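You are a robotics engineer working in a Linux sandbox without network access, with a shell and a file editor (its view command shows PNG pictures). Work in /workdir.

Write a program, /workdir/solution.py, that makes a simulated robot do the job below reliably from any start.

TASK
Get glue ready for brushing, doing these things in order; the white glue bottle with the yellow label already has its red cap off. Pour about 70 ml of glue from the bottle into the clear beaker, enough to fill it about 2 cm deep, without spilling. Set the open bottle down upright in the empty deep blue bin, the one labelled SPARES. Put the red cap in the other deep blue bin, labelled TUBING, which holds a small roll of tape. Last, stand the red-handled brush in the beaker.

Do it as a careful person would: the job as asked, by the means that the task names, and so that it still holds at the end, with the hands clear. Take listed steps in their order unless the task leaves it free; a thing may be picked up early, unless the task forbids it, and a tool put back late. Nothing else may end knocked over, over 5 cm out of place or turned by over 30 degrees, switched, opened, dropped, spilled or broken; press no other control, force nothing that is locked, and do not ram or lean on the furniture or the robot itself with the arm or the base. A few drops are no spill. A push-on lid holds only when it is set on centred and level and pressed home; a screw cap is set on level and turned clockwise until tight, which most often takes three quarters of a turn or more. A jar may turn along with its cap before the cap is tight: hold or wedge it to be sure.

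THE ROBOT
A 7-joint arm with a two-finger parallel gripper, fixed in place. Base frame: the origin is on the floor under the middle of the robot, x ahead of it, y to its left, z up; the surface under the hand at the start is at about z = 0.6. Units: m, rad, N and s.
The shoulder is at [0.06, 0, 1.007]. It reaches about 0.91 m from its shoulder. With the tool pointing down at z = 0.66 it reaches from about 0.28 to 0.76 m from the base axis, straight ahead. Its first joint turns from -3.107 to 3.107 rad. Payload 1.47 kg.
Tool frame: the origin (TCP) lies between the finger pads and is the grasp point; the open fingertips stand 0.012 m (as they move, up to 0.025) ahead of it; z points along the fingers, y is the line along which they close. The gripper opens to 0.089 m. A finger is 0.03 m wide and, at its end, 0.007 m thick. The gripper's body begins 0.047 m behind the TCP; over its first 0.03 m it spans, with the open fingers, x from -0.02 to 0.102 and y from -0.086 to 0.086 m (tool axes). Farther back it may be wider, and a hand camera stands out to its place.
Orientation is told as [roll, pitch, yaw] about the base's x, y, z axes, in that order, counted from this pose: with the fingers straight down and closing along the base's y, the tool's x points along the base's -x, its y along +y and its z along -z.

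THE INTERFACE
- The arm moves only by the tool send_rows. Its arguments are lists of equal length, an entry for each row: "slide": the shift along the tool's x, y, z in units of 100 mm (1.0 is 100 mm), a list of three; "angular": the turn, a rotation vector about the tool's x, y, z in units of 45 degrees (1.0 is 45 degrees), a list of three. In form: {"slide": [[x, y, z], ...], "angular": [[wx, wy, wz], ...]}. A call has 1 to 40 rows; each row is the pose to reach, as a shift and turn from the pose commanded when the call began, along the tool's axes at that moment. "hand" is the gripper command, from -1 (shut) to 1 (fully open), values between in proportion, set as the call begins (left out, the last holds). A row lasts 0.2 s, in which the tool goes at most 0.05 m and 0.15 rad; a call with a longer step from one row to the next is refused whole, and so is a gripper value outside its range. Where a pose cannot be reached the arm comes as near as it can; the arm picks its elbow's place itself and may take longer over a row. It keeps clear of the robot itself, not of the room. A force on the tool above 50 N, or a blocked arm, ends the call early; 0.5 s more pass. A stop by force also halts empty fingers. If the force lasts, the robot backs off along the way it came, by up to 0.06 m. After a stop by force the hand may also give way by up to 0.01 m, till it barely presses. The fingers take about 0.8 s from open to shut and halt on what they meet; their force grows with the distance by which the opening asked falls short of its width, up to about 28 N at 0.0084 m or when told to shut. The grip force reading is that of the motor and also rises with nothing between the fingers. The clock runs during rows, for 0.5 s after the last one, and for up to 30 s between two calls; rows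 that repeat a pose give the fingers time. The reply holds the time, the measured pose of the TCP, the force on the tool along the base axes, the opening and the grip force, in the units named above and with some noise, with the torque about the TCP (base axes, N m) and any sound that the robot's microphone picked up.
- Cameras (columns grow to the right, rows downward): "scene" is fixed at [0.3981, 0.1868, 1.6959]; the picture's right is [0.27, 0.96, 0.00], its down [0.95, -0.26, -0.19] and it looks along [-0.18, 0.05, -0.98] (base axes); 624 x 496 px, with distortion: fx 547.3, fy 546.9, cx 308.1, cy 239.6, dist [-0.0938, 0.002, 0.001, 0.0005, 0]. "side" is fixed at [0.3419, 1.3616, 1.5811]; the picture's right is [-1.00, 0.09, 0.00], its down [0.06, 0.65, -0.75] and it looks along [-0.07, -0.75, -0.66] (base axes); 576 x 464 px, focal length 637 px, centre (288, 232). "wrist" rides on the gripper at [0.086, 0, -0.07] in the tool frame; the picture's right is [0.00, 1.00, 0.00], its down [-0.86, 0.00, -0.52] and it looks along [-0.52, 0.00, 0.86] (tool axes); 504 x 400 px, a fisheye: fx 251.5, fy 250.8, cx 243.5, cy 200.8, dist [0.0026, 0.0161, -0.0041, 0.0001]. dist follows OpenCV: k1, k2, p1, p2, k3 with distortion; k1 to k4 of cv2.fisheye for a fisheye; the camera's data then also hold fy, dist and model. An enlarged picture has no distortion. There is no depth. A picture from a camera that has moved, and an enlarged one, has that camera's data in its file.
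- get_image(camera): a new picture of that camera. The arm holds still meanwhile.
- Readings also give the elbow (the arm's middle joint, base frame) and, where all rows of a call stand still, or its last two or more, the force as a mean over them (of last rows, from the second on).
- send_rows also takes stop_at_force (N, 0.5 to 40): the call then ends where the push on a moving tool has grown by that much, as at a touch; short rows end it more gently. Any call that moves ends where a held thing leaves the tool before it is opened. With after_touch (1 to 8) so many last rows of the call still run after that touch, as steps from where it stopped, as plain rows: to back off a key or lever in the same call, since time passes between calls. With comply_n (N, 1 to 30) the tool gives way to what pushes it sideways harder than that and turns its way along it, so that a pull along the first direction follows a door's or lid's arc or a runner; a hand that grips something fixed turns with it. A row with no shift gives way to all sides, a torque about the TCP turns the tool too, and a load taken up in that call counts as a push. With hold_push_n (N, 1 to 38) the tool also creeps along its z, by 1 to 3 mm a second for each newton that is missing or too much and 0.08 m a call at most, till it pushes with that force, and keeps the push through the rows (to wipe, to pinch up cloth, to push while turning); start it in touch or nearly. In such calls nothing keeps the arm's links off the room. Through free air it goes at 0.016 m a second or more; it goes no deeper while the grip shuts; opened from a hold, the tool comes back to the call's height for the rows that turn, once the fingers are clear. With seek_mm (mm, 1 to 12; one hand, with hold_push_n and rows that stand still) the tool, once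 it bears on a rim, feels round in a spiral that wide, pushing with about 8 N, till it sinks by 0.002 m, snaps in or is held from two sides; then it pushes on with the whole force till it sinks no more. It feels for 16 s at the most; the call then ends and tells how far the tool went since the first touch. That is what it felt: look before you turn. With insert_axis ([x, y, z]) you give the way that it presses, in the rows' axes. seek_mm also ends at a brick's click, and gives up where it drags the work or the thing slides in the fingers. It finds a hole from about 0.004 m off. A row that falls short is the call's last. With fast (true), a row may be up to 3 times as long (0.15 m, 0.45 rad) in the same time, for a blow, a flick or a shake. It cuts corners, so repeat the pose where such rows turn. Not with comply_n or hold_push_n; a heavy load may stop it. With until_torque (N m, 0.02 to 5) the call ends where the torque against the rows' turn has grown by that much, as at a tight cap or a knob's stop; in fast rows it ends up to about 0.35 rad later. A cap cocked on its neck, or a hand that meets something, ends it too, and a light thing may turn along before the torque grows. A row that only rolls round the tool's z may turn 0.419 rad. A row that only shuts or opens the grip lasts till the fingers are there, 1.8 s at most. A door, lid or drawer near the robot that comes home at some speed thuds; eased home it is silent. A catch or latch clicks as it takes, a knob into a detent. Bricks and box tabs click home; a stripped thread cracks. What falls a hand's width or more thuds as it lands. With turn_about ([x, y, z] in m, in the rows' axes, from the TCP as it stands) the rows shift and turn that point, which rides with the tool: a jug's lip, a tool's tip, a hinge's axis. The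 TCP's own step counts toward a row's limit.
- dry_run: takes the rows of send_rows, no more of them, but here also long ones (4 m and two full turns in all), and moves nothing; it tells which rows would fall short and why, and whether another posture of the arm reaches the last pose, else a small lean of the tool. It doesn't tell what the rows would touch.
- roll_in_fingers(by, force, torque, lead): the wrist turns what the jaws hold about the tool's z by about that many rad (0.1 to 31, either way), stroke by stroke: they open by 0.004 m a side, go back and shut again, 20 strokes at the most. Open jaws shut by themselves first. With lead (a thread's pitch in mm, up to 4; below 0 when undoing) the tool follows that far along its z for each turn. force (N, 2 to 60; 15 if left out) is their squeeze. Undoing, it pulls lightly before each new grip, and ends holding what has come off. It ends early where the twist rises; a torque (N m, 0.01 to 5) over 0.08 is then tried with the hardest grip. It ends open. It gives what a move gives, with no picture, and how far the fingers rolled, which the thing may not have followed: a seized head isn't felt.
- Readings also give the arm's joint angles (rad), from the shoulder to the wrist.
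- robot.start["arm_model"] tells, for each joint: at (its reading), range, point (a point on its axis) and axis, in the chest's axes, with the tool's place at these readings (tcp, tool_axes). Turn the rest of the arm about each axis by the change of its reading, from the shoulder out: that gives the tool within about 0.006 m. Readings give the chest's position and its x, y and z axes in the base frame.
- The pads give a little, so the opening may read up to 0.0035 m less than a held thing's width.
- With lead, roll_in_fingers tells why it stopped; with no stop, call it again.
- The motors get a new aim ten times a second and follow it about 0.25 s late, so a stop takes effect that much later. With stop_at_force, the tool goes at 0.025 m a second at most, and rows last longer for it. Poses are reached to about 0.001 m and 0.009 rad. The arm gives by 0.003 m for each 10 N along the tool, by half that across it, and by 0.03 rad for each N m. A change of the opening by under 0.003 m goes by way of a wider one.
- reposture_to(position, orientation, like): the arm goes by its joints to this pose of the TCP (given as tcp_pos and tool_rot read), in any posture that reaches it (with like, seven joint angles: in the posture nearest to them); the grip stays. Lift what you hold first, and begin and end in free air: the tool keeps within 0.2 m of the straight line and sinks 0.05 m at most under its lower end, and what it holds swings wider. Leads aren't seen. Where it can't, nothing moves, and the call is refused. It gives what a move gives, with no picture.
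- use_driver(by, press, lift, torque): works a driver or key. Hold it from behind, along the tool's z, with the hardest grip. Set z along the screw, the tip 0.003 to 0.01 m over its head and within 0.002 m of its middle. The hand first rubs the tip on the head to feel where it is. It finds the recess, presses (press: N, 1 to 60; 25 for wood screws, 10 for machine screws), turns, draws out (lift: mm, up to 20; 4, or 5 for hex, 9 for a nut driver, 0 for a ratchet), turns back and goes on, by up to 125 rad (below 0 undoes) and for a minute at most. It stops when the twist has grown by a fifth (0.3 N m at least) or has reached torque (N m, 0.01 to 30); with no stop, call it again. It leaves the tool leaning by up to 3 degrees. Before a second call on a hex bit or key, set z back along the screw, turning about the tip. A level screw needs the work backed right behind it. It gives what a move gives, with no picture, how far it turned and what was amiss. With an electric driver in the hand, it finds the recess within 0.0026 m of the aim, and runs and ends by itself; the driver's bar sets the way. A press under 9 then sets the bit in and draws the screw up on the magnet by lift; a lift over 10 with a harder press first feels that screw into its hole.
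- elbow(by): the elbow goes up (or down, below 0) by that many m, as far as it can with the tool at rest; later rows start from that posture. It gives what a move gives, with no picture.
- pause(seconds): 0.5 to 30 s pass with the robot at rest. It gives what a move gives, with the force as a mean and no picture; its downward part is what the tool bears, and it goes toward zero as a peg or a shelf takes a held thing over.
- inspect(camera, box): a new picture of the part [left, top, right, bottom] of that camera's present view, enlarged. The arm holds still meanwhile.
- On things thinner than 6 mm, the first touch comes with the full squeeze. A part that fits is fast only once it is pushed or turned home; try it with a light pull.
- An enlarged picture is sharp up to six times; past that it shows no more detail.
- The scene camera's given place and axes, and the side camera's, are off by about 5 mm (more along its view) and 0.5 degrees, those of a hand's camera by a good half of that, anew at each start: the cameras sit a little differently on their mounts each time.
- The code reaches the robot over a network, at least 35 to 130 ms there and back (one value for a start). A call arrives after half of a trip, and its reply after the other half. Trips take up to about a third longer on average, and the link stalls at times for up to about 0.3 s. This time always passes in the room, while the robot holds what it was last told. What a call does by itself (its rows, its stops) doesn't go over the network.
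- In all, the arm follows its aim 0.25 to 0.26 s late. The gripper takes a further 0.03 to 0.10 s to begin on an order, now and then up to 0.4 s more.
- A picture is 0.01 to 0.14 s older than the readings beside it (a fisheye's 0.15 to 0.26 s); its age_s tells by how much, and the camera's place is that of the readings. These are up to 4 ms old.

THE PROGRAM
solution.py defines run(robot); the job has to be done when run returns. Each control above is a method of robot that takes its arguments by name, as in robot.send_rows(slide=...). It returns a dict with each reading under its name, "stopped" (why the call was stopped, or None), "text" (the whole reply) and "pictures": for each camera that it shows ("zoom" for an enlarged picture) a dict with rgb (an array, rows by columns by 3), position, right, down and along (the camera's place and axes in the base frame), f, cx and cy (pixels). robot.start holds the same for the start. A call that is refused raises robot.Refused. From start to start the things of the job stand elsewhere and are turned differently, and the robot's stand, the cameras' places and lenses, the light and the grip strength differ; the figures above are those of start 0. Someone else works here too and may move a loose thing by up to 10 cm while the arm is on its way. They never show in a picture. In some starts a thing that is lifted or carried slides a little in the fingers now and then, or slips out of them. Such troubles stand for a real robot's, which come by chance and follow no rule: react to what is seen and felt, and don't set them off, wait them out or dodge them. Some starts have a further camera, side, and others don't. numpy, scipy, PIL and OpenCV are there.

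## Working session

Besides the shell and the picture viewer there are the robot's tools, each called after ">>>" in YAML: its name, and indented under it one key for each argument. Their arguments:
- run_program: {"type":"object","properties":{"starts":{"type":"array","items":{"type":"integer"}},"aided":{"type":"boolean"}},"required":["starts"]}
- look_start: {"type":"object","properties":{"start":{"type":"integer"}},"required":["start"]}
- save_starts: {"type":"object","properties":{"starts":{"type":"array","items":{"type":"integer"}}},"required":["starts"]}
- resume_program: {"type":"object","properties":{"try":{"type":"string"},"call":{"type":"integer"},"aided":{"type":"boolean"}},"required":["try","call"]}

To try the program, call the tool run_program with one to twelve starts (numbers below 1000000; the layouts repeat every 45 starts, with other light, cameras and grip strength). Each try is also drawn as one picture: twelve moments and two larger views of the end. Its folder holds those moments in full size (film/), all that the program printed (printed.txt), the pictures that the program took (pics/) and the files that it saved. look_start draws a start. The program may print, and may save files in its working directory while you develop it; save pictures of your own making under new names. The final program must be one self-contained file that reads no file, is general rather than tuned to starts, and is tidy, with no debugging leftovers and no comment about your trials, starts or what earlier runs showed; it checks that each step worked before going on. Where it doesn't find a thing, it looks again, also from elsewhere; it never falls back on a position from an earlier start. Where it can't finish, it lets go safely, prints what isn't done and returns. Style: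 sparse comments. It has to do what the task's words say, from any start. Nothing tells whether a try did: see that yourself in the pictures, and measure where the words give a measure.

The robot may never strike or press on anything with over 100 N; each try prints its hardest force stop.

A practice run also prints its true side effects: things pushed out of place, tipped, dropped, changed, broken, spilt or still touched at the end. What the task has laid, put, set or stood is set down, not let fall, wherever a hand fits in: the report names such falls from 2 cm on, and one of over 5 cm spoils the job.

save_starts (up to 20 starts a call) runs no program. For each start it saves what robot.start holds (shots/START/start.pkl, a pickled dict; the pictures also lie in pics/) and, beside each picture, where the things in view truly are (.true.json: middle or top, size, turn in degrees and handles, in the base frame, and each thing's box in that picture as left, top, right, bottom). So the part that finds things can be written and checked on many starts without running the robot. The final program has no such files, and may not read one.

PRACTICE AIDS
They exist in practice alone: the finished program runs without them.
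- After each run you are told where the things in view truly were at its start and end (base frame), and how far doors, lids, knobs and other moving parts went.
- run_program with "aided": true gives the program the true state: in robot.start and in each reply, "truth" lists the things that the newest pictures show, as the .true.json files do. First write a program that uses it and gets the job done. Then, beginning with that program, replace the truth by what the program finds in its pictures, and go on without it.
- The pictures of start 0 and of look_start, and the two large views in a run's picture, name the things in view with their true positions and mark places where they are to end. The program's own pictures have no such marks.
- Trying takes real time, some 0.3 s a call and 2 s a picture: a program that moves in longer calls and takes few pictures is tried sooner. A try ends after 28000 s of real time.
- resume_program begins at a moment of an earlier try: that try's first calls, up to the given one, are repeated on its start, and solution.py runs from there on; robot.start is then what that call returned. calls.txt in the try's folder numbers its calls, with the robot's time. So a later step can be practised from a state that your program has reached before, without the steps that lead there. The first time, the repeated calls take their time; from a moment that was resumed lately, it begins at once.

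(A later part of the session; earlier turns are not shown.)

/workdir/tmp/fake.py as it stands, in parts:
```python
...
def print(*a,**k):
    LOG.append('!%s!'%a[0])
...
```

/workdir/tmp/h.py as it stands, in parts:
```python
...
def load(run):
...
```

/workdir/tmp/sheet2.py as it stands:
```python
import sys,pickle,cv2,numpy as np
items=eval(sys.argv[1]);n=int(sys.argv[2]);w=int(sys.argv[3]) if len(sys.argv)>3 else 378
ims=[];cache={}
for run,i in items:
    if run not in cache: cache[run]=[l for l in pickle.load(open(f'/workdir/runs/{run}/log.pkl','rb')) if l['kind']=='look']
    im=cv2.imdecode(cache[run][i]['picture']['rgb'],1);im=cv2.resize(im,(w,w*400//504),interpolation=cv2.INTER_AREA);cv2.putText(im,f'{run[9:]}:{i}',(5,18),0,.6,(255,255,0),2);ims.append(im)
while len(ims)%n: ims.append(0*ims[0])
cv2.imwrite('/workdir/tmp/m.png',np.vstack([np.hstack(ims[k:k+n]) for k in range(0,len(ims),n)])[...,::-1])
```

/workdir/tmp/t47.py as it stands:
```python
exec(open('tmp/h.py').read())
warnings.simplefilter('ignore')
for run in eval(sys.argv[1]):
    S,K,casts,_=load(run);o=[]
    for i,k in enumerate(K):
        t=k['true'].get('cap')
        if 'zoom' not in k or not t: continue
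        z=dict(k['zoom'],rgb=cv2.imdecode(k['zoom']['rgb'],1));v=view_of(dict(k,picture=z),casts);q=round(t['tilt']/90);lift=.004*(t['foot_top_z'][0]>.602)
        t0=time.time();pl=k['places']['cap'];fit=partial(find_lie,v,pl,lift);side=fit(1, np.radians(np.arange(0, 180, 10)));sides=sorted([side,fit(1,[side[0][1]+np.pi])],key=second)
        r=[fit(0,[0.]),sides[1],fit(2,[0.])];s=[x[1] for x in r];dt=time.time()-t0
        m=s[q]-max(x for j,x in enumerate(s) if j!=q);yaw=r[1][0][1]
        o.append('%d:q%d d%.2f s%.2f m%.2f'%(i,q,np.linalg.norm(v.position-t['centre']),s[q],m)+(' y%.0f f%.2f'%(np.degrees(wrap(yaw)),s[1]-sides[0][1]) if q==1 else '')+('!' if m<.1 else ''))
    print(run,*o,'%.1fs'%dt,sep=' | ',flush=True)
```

>>> run_program:
  starts: [12,27,36,41]
  aided: true

```text
start 12: the program ran to its end; ended at 504 s after 306 calls; force stops 0; side effects: none; picture: runs/026_start12/film.png
truly, at the start (base frame, m): glue bottle middle [0.343, -0.085, 0.666], turned -52.0 degrees; lab beaker middle [0.318, 0.127, 0.647], turned 103.0 degrees; shelf bin top [0.507, 0.364, 0.604], turned 180.0 degrees; glue bottle cap middle [0.3, 0.044, 0.608], turned 180.0 degrees; shelf bin top [0.337, 0.364, 0.604], turned 180.0 degrees; glue brush middle [0.786, -0.091, 0.606], turned 54.0 degrees; tubing bin middle [0.337, 0.364, 0.662], turned 180.0 degrees; maroon dust sheet middle [0.247, 0.551, 0.67]; insulating tape middle [0.337, 0.424, 0.613], turned 180.0 degrees; spares bin middle [0.507, 0.364, 0.662], turned 180.0 degrees
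truly, at the end (base frame, m): glue bottle middle [0.343, -0.085, 0.666], turned -52.0 degrees; lab beaker middle [0.318, 0.127, 0.647], turned 103.0 degrees; shelf bin top [0.507, 0.364, 0.604], turned 180.0 degrees; glue bottle cap middle [0.301, 0.339, 0.612], turned -96.0 degrees; shelf bin top [0.337, 0.364, 0.604], turned 180.0 degrees; glue brush middle [0.786, -0.091, 0.606], turned 54.0 degrees; spares bin middle [0.507, 0.364, 0.662], turned 180.0 degrees; tubing bin middle [0.337, 0.364, 0.662], turned 180.0 degrees; insulating tape middle [0.337, 0.424, 0.613], turned 180.0 degrees; blue parts bin middle [0.736, 0.369, 0.637], turned -169.0 degrees; maroon dust sheet middle [0.247, 0.551, 0.67]; spanner middle [0.738, 0.354, 0.608], turned -92.0 degrees
DROPPED 0 t
  ex 17 True 2 0 ([0.58, 0.073, 0.608], 180)
REFUSED reposture_to it found no way there; nothing moved
DROPPED 1 b
  ex 41 True 0 0 ([0.338, 0.339, 0.612], 0)
DROPPED 2 b
  ex 48 True 2 0 ([0.356, 0.342, 0.612], 180)

start 27: the program ran to its end; ended at 508 s after 314 calls; force stops 0; side effects: none; picture: runs/026_start27/film.png
truly, at the start (base frame, m): glue bottle middle [0.286, 0.333, 0.666], turned -108.0 degrees; lab beaker middle [0.341, 0.242, 0.647], turned -18.0 degrees; shelf bin top [0.217, 0.549, 0.604], turned 35.0 degrees; glue bottle cap middle [0.265, 0.159, 0.608], turned -135.0 degrees; shelf bin top [0.065, 0.412, 0.604], turned -135.0 degrees; glue brush middle [0.568, 0.538, 0.606], turned -13.0 degrees; tubing bin middle [0.065, 0.412, 0.662], turned -135.0 degrees; spares bin middle [0.217, 0.549, 0.662], turned 35.0 degrees; insulating tape middle [0.023, 0.454, 0.613], turned -135.0 degrees; maroon dust sheet middle [-0.18, 0.529, 0.67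]
truly, at the end (base frame, m): glue bottle middle [0.286, 0.333, 0.666], turned -108.0 degrees; lab beaker middle [0.341, 0.242, 0.647], turned -18.0 degrees; shelf bin top [0.217, 0.549, 0.604], turned 35.0 degrees; glue bottle cap middle [0.055, 0.366, 0.612], turned -57.0 degrees; shelf bin top [0.065, 0.412, 0.604], turned -135.0 degrees; glue brush middle [0.568, 0.538, 0.606], turned -13.0 degrees; spares bin middle [0.217, 0.549, 0.662], turned 35.0 degrees; tubing bin middle [0.065, 0.412, 0.662], turned -135.0 degrees; insulating tape middle [0.023, 0.454, 0.613], turned -135.0 degrees; blue parts bin middle [0.344, 0.697, 0.637], turned -124.0 degrees; maroon dust sheet middle [-0.18, 0.529, 0.67]
DROPPED 0 t
  ex 17 True 2 0 ([0.387, 0.498, 0.608], 180)
DROPPED 1 b
  ex 38 True 2 0 ([0.116, 0.424, 0.612], 180)
DROPPED 2 b
  ex 70 True 0 0 ([0.074, 0.383, 0.612], 0)
REFUSED reposture_to it found no way there; nothing moved

start 36: the program ran to its end; ended at 464 s after 307 calls; force stops 0; side effects: none; picture: runs/026_start36/film.png
truly, at the start (base frame, m): glue bottle middle [0.353, 0.124, 0.666], turned 111.0 degrees; lab beaker middle [0.33, 0.324, 0.647], turned 178.0 degrees; shelf bin top [0.254, 0.59, 0.604], turned 57.0 degrees; glue bottle cap middle [0.309, 0.186, 0.608], turned -135.0 degrees; shelf bin top [0.109, 0.438, 0.604], turned -135.0 degrees; glue brush middle [0.522, 0.395, 0.606], turned -67.0 degrees
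truly, at the end (base frame, m): glue bottle middle [0.353, 0.124, 0.666], turned 111.0 degrees; lab beaker middle [0.33, 0.324, 0.647], turned 178.0 degrees; shelf bin top [0.254, 0.59, 0.604], turned 57.0 degrees; glue bottle cap middle [0.1, 0.395, 0.612], turned -83.0 degrees; shelf bin top [0.109, 0.438, 0.604], turned -135.0 degrees; glue brush middle [0.522, 0.395, 0.606], turned -67.0 degrees; tubing bin middle [0.109, 0.438, 0.662], turned -135.0 degrees; insulating tape middle [0.066, 0.481, 0.613], turned -135.0 degrees; maroon dust sheet middle [-0.109, 0.529, 0.67]; spares bin middle [0.254, 0.59, 0.662], turned 57.0 degrees
DROPPED 0 t
  ex 25 True 2 0 ([0.444, 0.471, 0.608], 180)
Trying again: something has moved at the cap.
Trying again: something has moved at the cap.
DROPPED 1 b
  ex 64 True 0 0 ([0.09, 0.392, 0.612], 0)
DROPPED 2 b
  ex 71 True 0 0 ([0.089, 0.382, 0.612], 0)
   send_rows 383.6 stopped in row 8: the held thing left the tool; the commanded pose is now the measured one [-0.8, 1.9, 1.0] None
Trying again: the cap slipped out of the fingers.
  ex 81 True 0 0 ([0.097, 0.391, 0.612], 0)
   send_rows 419.2 stopped in row 27: the held thing left the tool; the commanded pose is now the measured one [0.9, 0.3, -0.1] None
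Trying again: the cap slipped out of the fingers.
  ex 91 True 0 0 ([0.099, 0.393, 0.612], 0)

start 41: the program ran to its end; ended at 355 s after 232 calls; force stops 0; side effects: none; picture: runs/026_start41/film.png
truly, at the start (base frame, m): glue bottle middle [0.383, 0.153, 0.666], turned 40.0 degrees; lab beaker middle [0.466, 0.294, 0.647], turned 67.0 degrees; shelf bin top [0.245, 0.509, 0.604], turned 50.0 degrees; glue bottle cap middle [0.306, 0.136, 0.608], turned -135.0 degrees; shelf bin top [0.106, 0.389, 0.604], turned -135.0 degrees; glue brush middle [0.585, 0.429, 0.606], turned 88.0 degrees; tubing bin middle [0.106, 0.389, 0.662], turned -135.0 degrees; spares bin middle [0.245, 0.509, 0.662], turned 50.0 degrees
truly, at the end (base frame, m): glue bottle middle [0.383, 0.153, 0.666], turned 40.0 degrees; lab beaker middle [0.466, 0.294, 0.647], turned 67.0 degrees; shelf bin top [0.245, 0.509, 0.604], turned 51.0 degrees; glue bottle cap middle [0.102, 0.349, 0.612], turned 148.0 degrees; shelf bin top [0.105, 0.387, 0.604], turned -136.0 degrees; glue brush middle [0.585, 0.429, 0.606], turned 88.0 degrees; tubing bin middle [0.105, 0.387, 0.662], turned -136.0 degrees; insulating tape middle [0.063, 0.43, 0.613], turned -136.0 degrees; spares bin middle [0.245, 0.509, 0.662], turned 51.0 degrees; maroon dust sheet middle [-0.145, 0.564, 0.67]
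DROPPED 0 t
  ex 25 True 2 0 ([0.365, 0.368, 0.608], 180)
DROPPED 1 b
  ex 46 True 0 0 ([0.116, 0.372, 0.612], 0)
REFUSED reposture_to it found no way there; nothing moved
DROPPED 2 b
  ex 55 True 0 0 ([0.085, 0.364, 0.612], 0)
```

```bash
cd /workdir; OMP_NUM_THREADS=1 python3 tmp/t47.py "runs('026')" | tr '|' '\n' | awk '/start/{print} /q1|!/{printf "%s;",$0} END{print ""}'; cat > tmp/t48.py <<'EOF'
exec(open('tmp/h.py').read())
S,K,casts,_=load('026_start36')
for i,k in enumerate(K[:64]):
    t=k['true'].get('cap')
    if i>24 and k['camera']=='wrist': print(i,k['held'],t and (t['centre'],t['tilt']),(k['places'].get('cap',np.zeros(3))[:2]*1000).round(),{a:round(b*1000) for a,b in k['shifts'].items() if np.isfinite(b) and b>.004},k['missing'] or '','z%.3f'%k['pose'][2,3])
L=pickle.load(open('runs/026_start41/log.pkl','rb'));n=-1;last=None
for l in L:
    if l['kind']=='call':
        r=l['reply']
        if 'force' in r and np.linalg.norm(r['force'])>3.5: print('   ',l['name'],r['time'],r['force'],r['tcp_pos'],r['finger_gap'],l['args'].get('hand'),str(r['stopped'])[:40])
    if l['kind']=='look':
        n+=1;t=[t for t in l['truth'] or [] if t['name']=='tubing bin']
        if t and (t[0]['centre'],t[0]['yaw'])!=last: last=(t[0]['centre'],t[0]['yaw']);print(n,last,l.get('places',{}).get('tubing'))
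EOF
python3 tmp/t48.py
```

```text
026_start12 
 26:q1 d0.23 s1.77 m0.64 y-59 f0.35 ; 27:q1 d0.30 s1.41 m0.73 y119 f0.04 ; 28:q1 d0.18 s1.47 m0.80 y121 f0.13 ; 29:q1 d0.12 s1.45 m0.74 y-59 f0.19 ; 45:q0 d0.12 s1.03 m-0.08! ; 63:q1 d0.23 s1.74 m0.59 y-91 f0.27 ; 64:q1 d0.29 s1.45 m0.76 y91 f0.09 ; 65:q1 d0.18 s1.43 m0.78 y90 f0.07 ; 66:q1 d0.12 s0.87 m0.11 y-60 f0.10 ;026_start27 
 25:q1 d0.23 s1.78 m0.63 y107 f0.41 ; 26:q1 d0.22 s1.59 m0.40 y106 f0.15 ; 27:q1 d0.14 s1.62 m0.75 y103 f0.30 ; 55:q1 d0.30 s1.77 m1.05 y136 f0.59 ; 56:q1 d0.22 s1.60 m0.41 y136 f0.15 ; 57:q1 d0.14 s1.62 m0.75 y135 f0.27 ;026_start36 
 49:q1 d0.30 s1.65 m0.93 y106 f0.52 ; 50:q1 d0.23 s1.59 m0.41 y106 f0.15 ; 51:q1 d0.14 s1.62 m0.73 y104 f0.28 ;026_start41 
 33:q1 d0.24 s1.71 m0.61 y-48 f0.25 ; 34:q1 d0.23 s1.61 m0.42 y-45 f0.17 ; 35:q1 d0.15 s1.63 m0.75 y-44 f0.28 ;
25 None ([0.444, 0.471, 0.608], 180) [444. 471.] {}  z0.801
27 None ([0.444, 0.471, 0.608], 180) [441. 472.] {}  z0.921
29 None ([0.444, 0.471, 0.608], 180) [442. 469.] {} {'tubing', 'spares'} z0.802
30 None ([0.444, 0.471, 0.608], 180) [440. 471.] {} {'tubing', 'spares', 'beaker'} z0.690
31 None ([0.444, 0.471, 0.608], 180) [440. 471.] {} {'brush', 'spares', 'cap'} z0.630
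32 None ([0.444, 0.471, 0.608], 180) [0. 0.] {} {'tubing'} z0.804
34 None ([0.444, 0.471, 0.608], 180) [444. 471.] {}  z0.920
36 None ([0.444, 0.471, 0.608], 180) [443. 469.] {} {'tubing'} z0.803
37 None ([0.444, 0.471, 0.608], 180) [441. 471.] {} {'tubing', 'spares', 'beaker'} z0.691
38 None ([0.444, 0.471, 0.608], 180) [441. 471.] {} {'brush', 'spares', 'cap'} z0.630
39 None ([0.444, 0.471, 0.608], 180) [0. 0.] {} {'tubing'} z0.803
41 None ([0.444, 0.471, 0.608], 180) [444. 469.] {}  z0.920
43 None ([0.444, 0.471, 0.608], 180) [443. 468.] {} {'tubing'} z0.802
44 None ([0.444, 0.471, 0.608], 180) [441. 471.] {'cap': 4} {'tubing', 'spares', 'beaker'} z0.691
45 None ([0.444, 0.471, 0.608], 180) [441. 471.] {'brush': 4} {'spares', 'cap'} z0.631
46 cap ([0.443, 0.469, 0.608], 180) [0. 0.] {}  z0.630
47 cap ([0.443, 0.469, 0.784], 180) [0. 0.] {} {'tubing'} z0.806
48 cap ([0.451, 0.357, 0.796], 90) [0. 0.] {}  z0.802
49 None ([0.449, 0.357, 0.614], 90) [449. 356.] {}  z0.803
50 None ([0.449, 0.357, 0.614], 90) [450. 355.] {}  z0.803
51 None ([0.449, 0.357, 0.614], 90) [451. 352.] {}  z0.690
52 None ([0.449, 0.357, 0.614], 90) [451. 352.] {}  z0.630
53 cap ([0.449, 0.357, 0.615], 91) [0. 0.] {}  z0.630
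54 cap ([0.447, 0.356, 0.79], 91) [0. 0.] {}  z0.806
55 cap ([0.405, 0.248, 0.798], 0) [0. 0.] {}  z0.801
56 None ([0.412, 0.248, 0.608], 0) [411. 247.] {'cap': 6}  z0.800
57 None ([0.412, 0.248, 0.608], 0) [413. 249.] {}  z0.799
58 None ([0.412, 0.248, 0.608], 0) [413. 248.] {}  z0.686
59 None ([0.412, 0.248, 0.608], 0) [414. 248.] {}  z0.626
60 cap ([0.412, 0.248, 0.608], 1) [0. 0.] {}  z0.626
61 cap ([0.412, 0.248, 0.783], 1) [0. 0.] {}  z0.801
62 None ([0.09, 0.392, 0.612], 0) [ 91. 393.] {}  z0.801
0 ([0.106, 0.389, 0.662], -135.0) None
50 ([0.105, 0.387, 0.662], -136.0) [0.1 0.4 2.4]
```

```bash
cd /workdir; python3 tmp/sheet2.py "[('026_start36',i) for i in (30,31,38,45)]+[('026_start12',i) for i in (44,45,65,66)]+[('026_start41',i) for i in (47,48,49,50,51,52,58,59)]" 4 378
```

```text
(no output)
```

View /workdir/tmp/m.png

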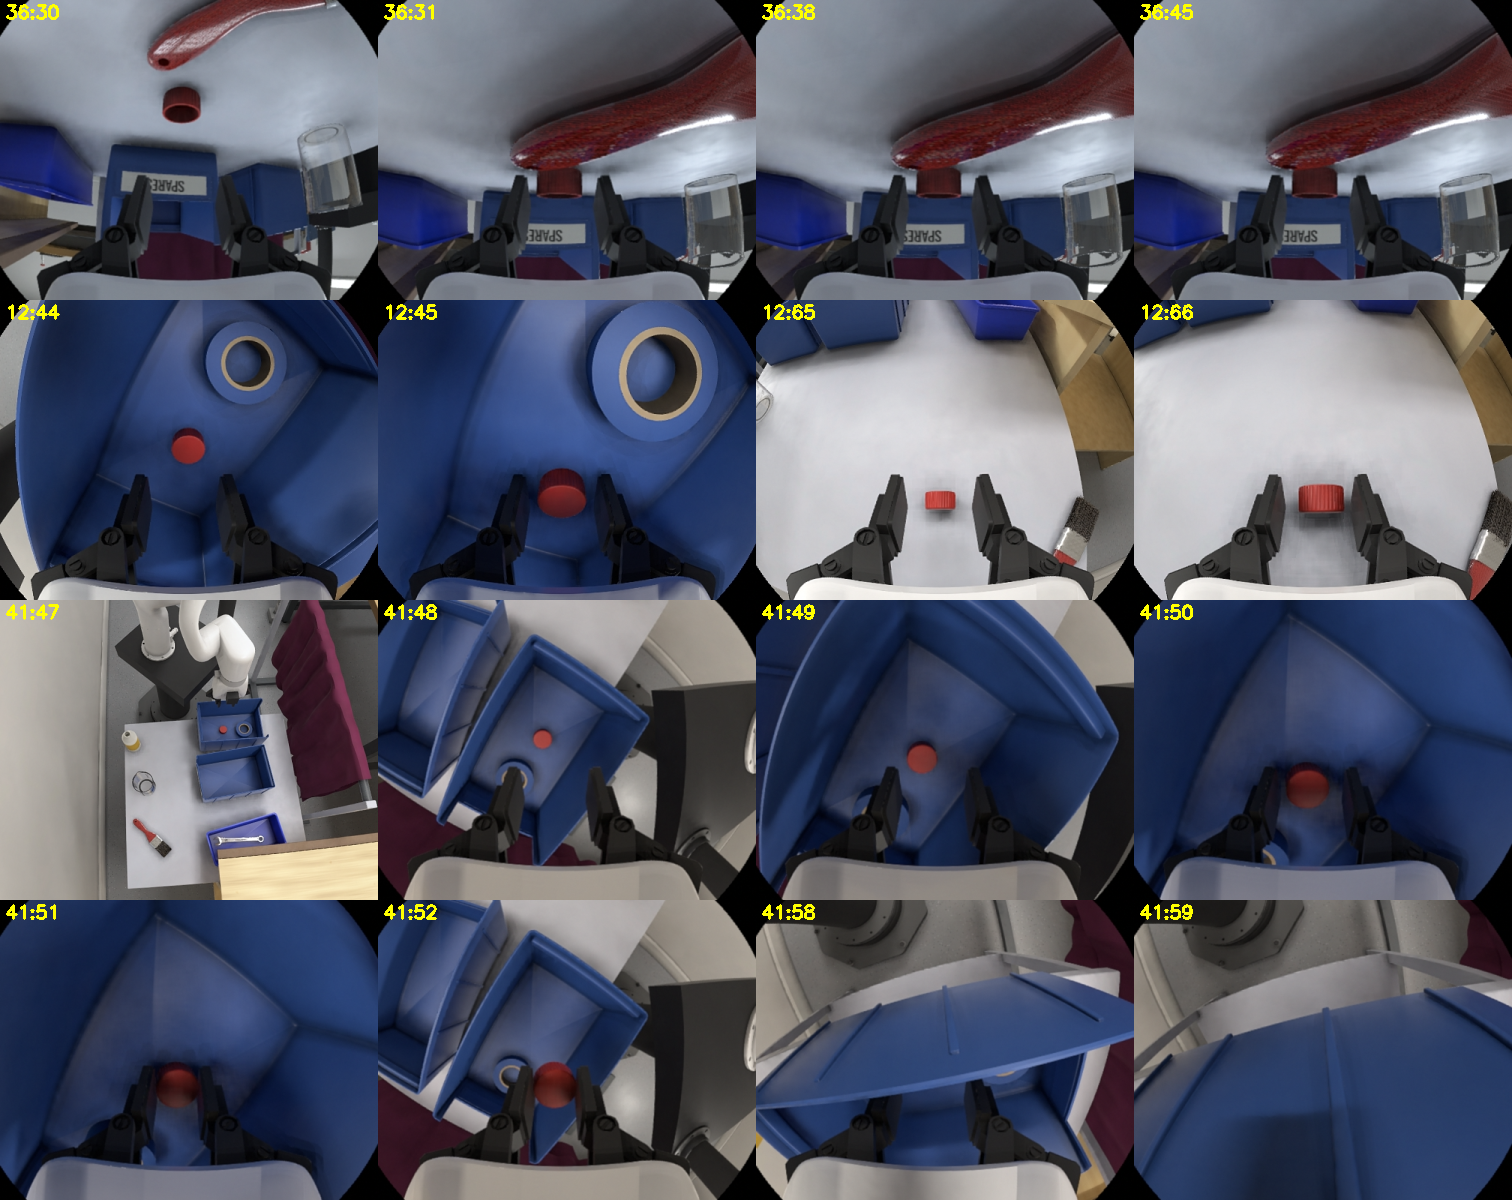

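```bash
cd /workdir && cat build.sh && wc -l src/* && bash build.sh && awk 'length>120 {print FILENAME": "FNR": "length}' solution.py
```

```text
cd /workdir; cat src/p1_core.py src/p2_see.py src/p3_plan.py src/p4_drive.py src/p5_scene.py src/p6_job.py $1 > solution.py
  288 src/p1_core.py
  508 src/p2_see.py
  259 src/p3_plan.py
   70 src/p4_drive.py
  243 src/p5_scene.py
  354 src/p6_job.py
 1722 total
solution.py: 514: 127
solution.py: 974: 121
solution.py: 1532: 122
```

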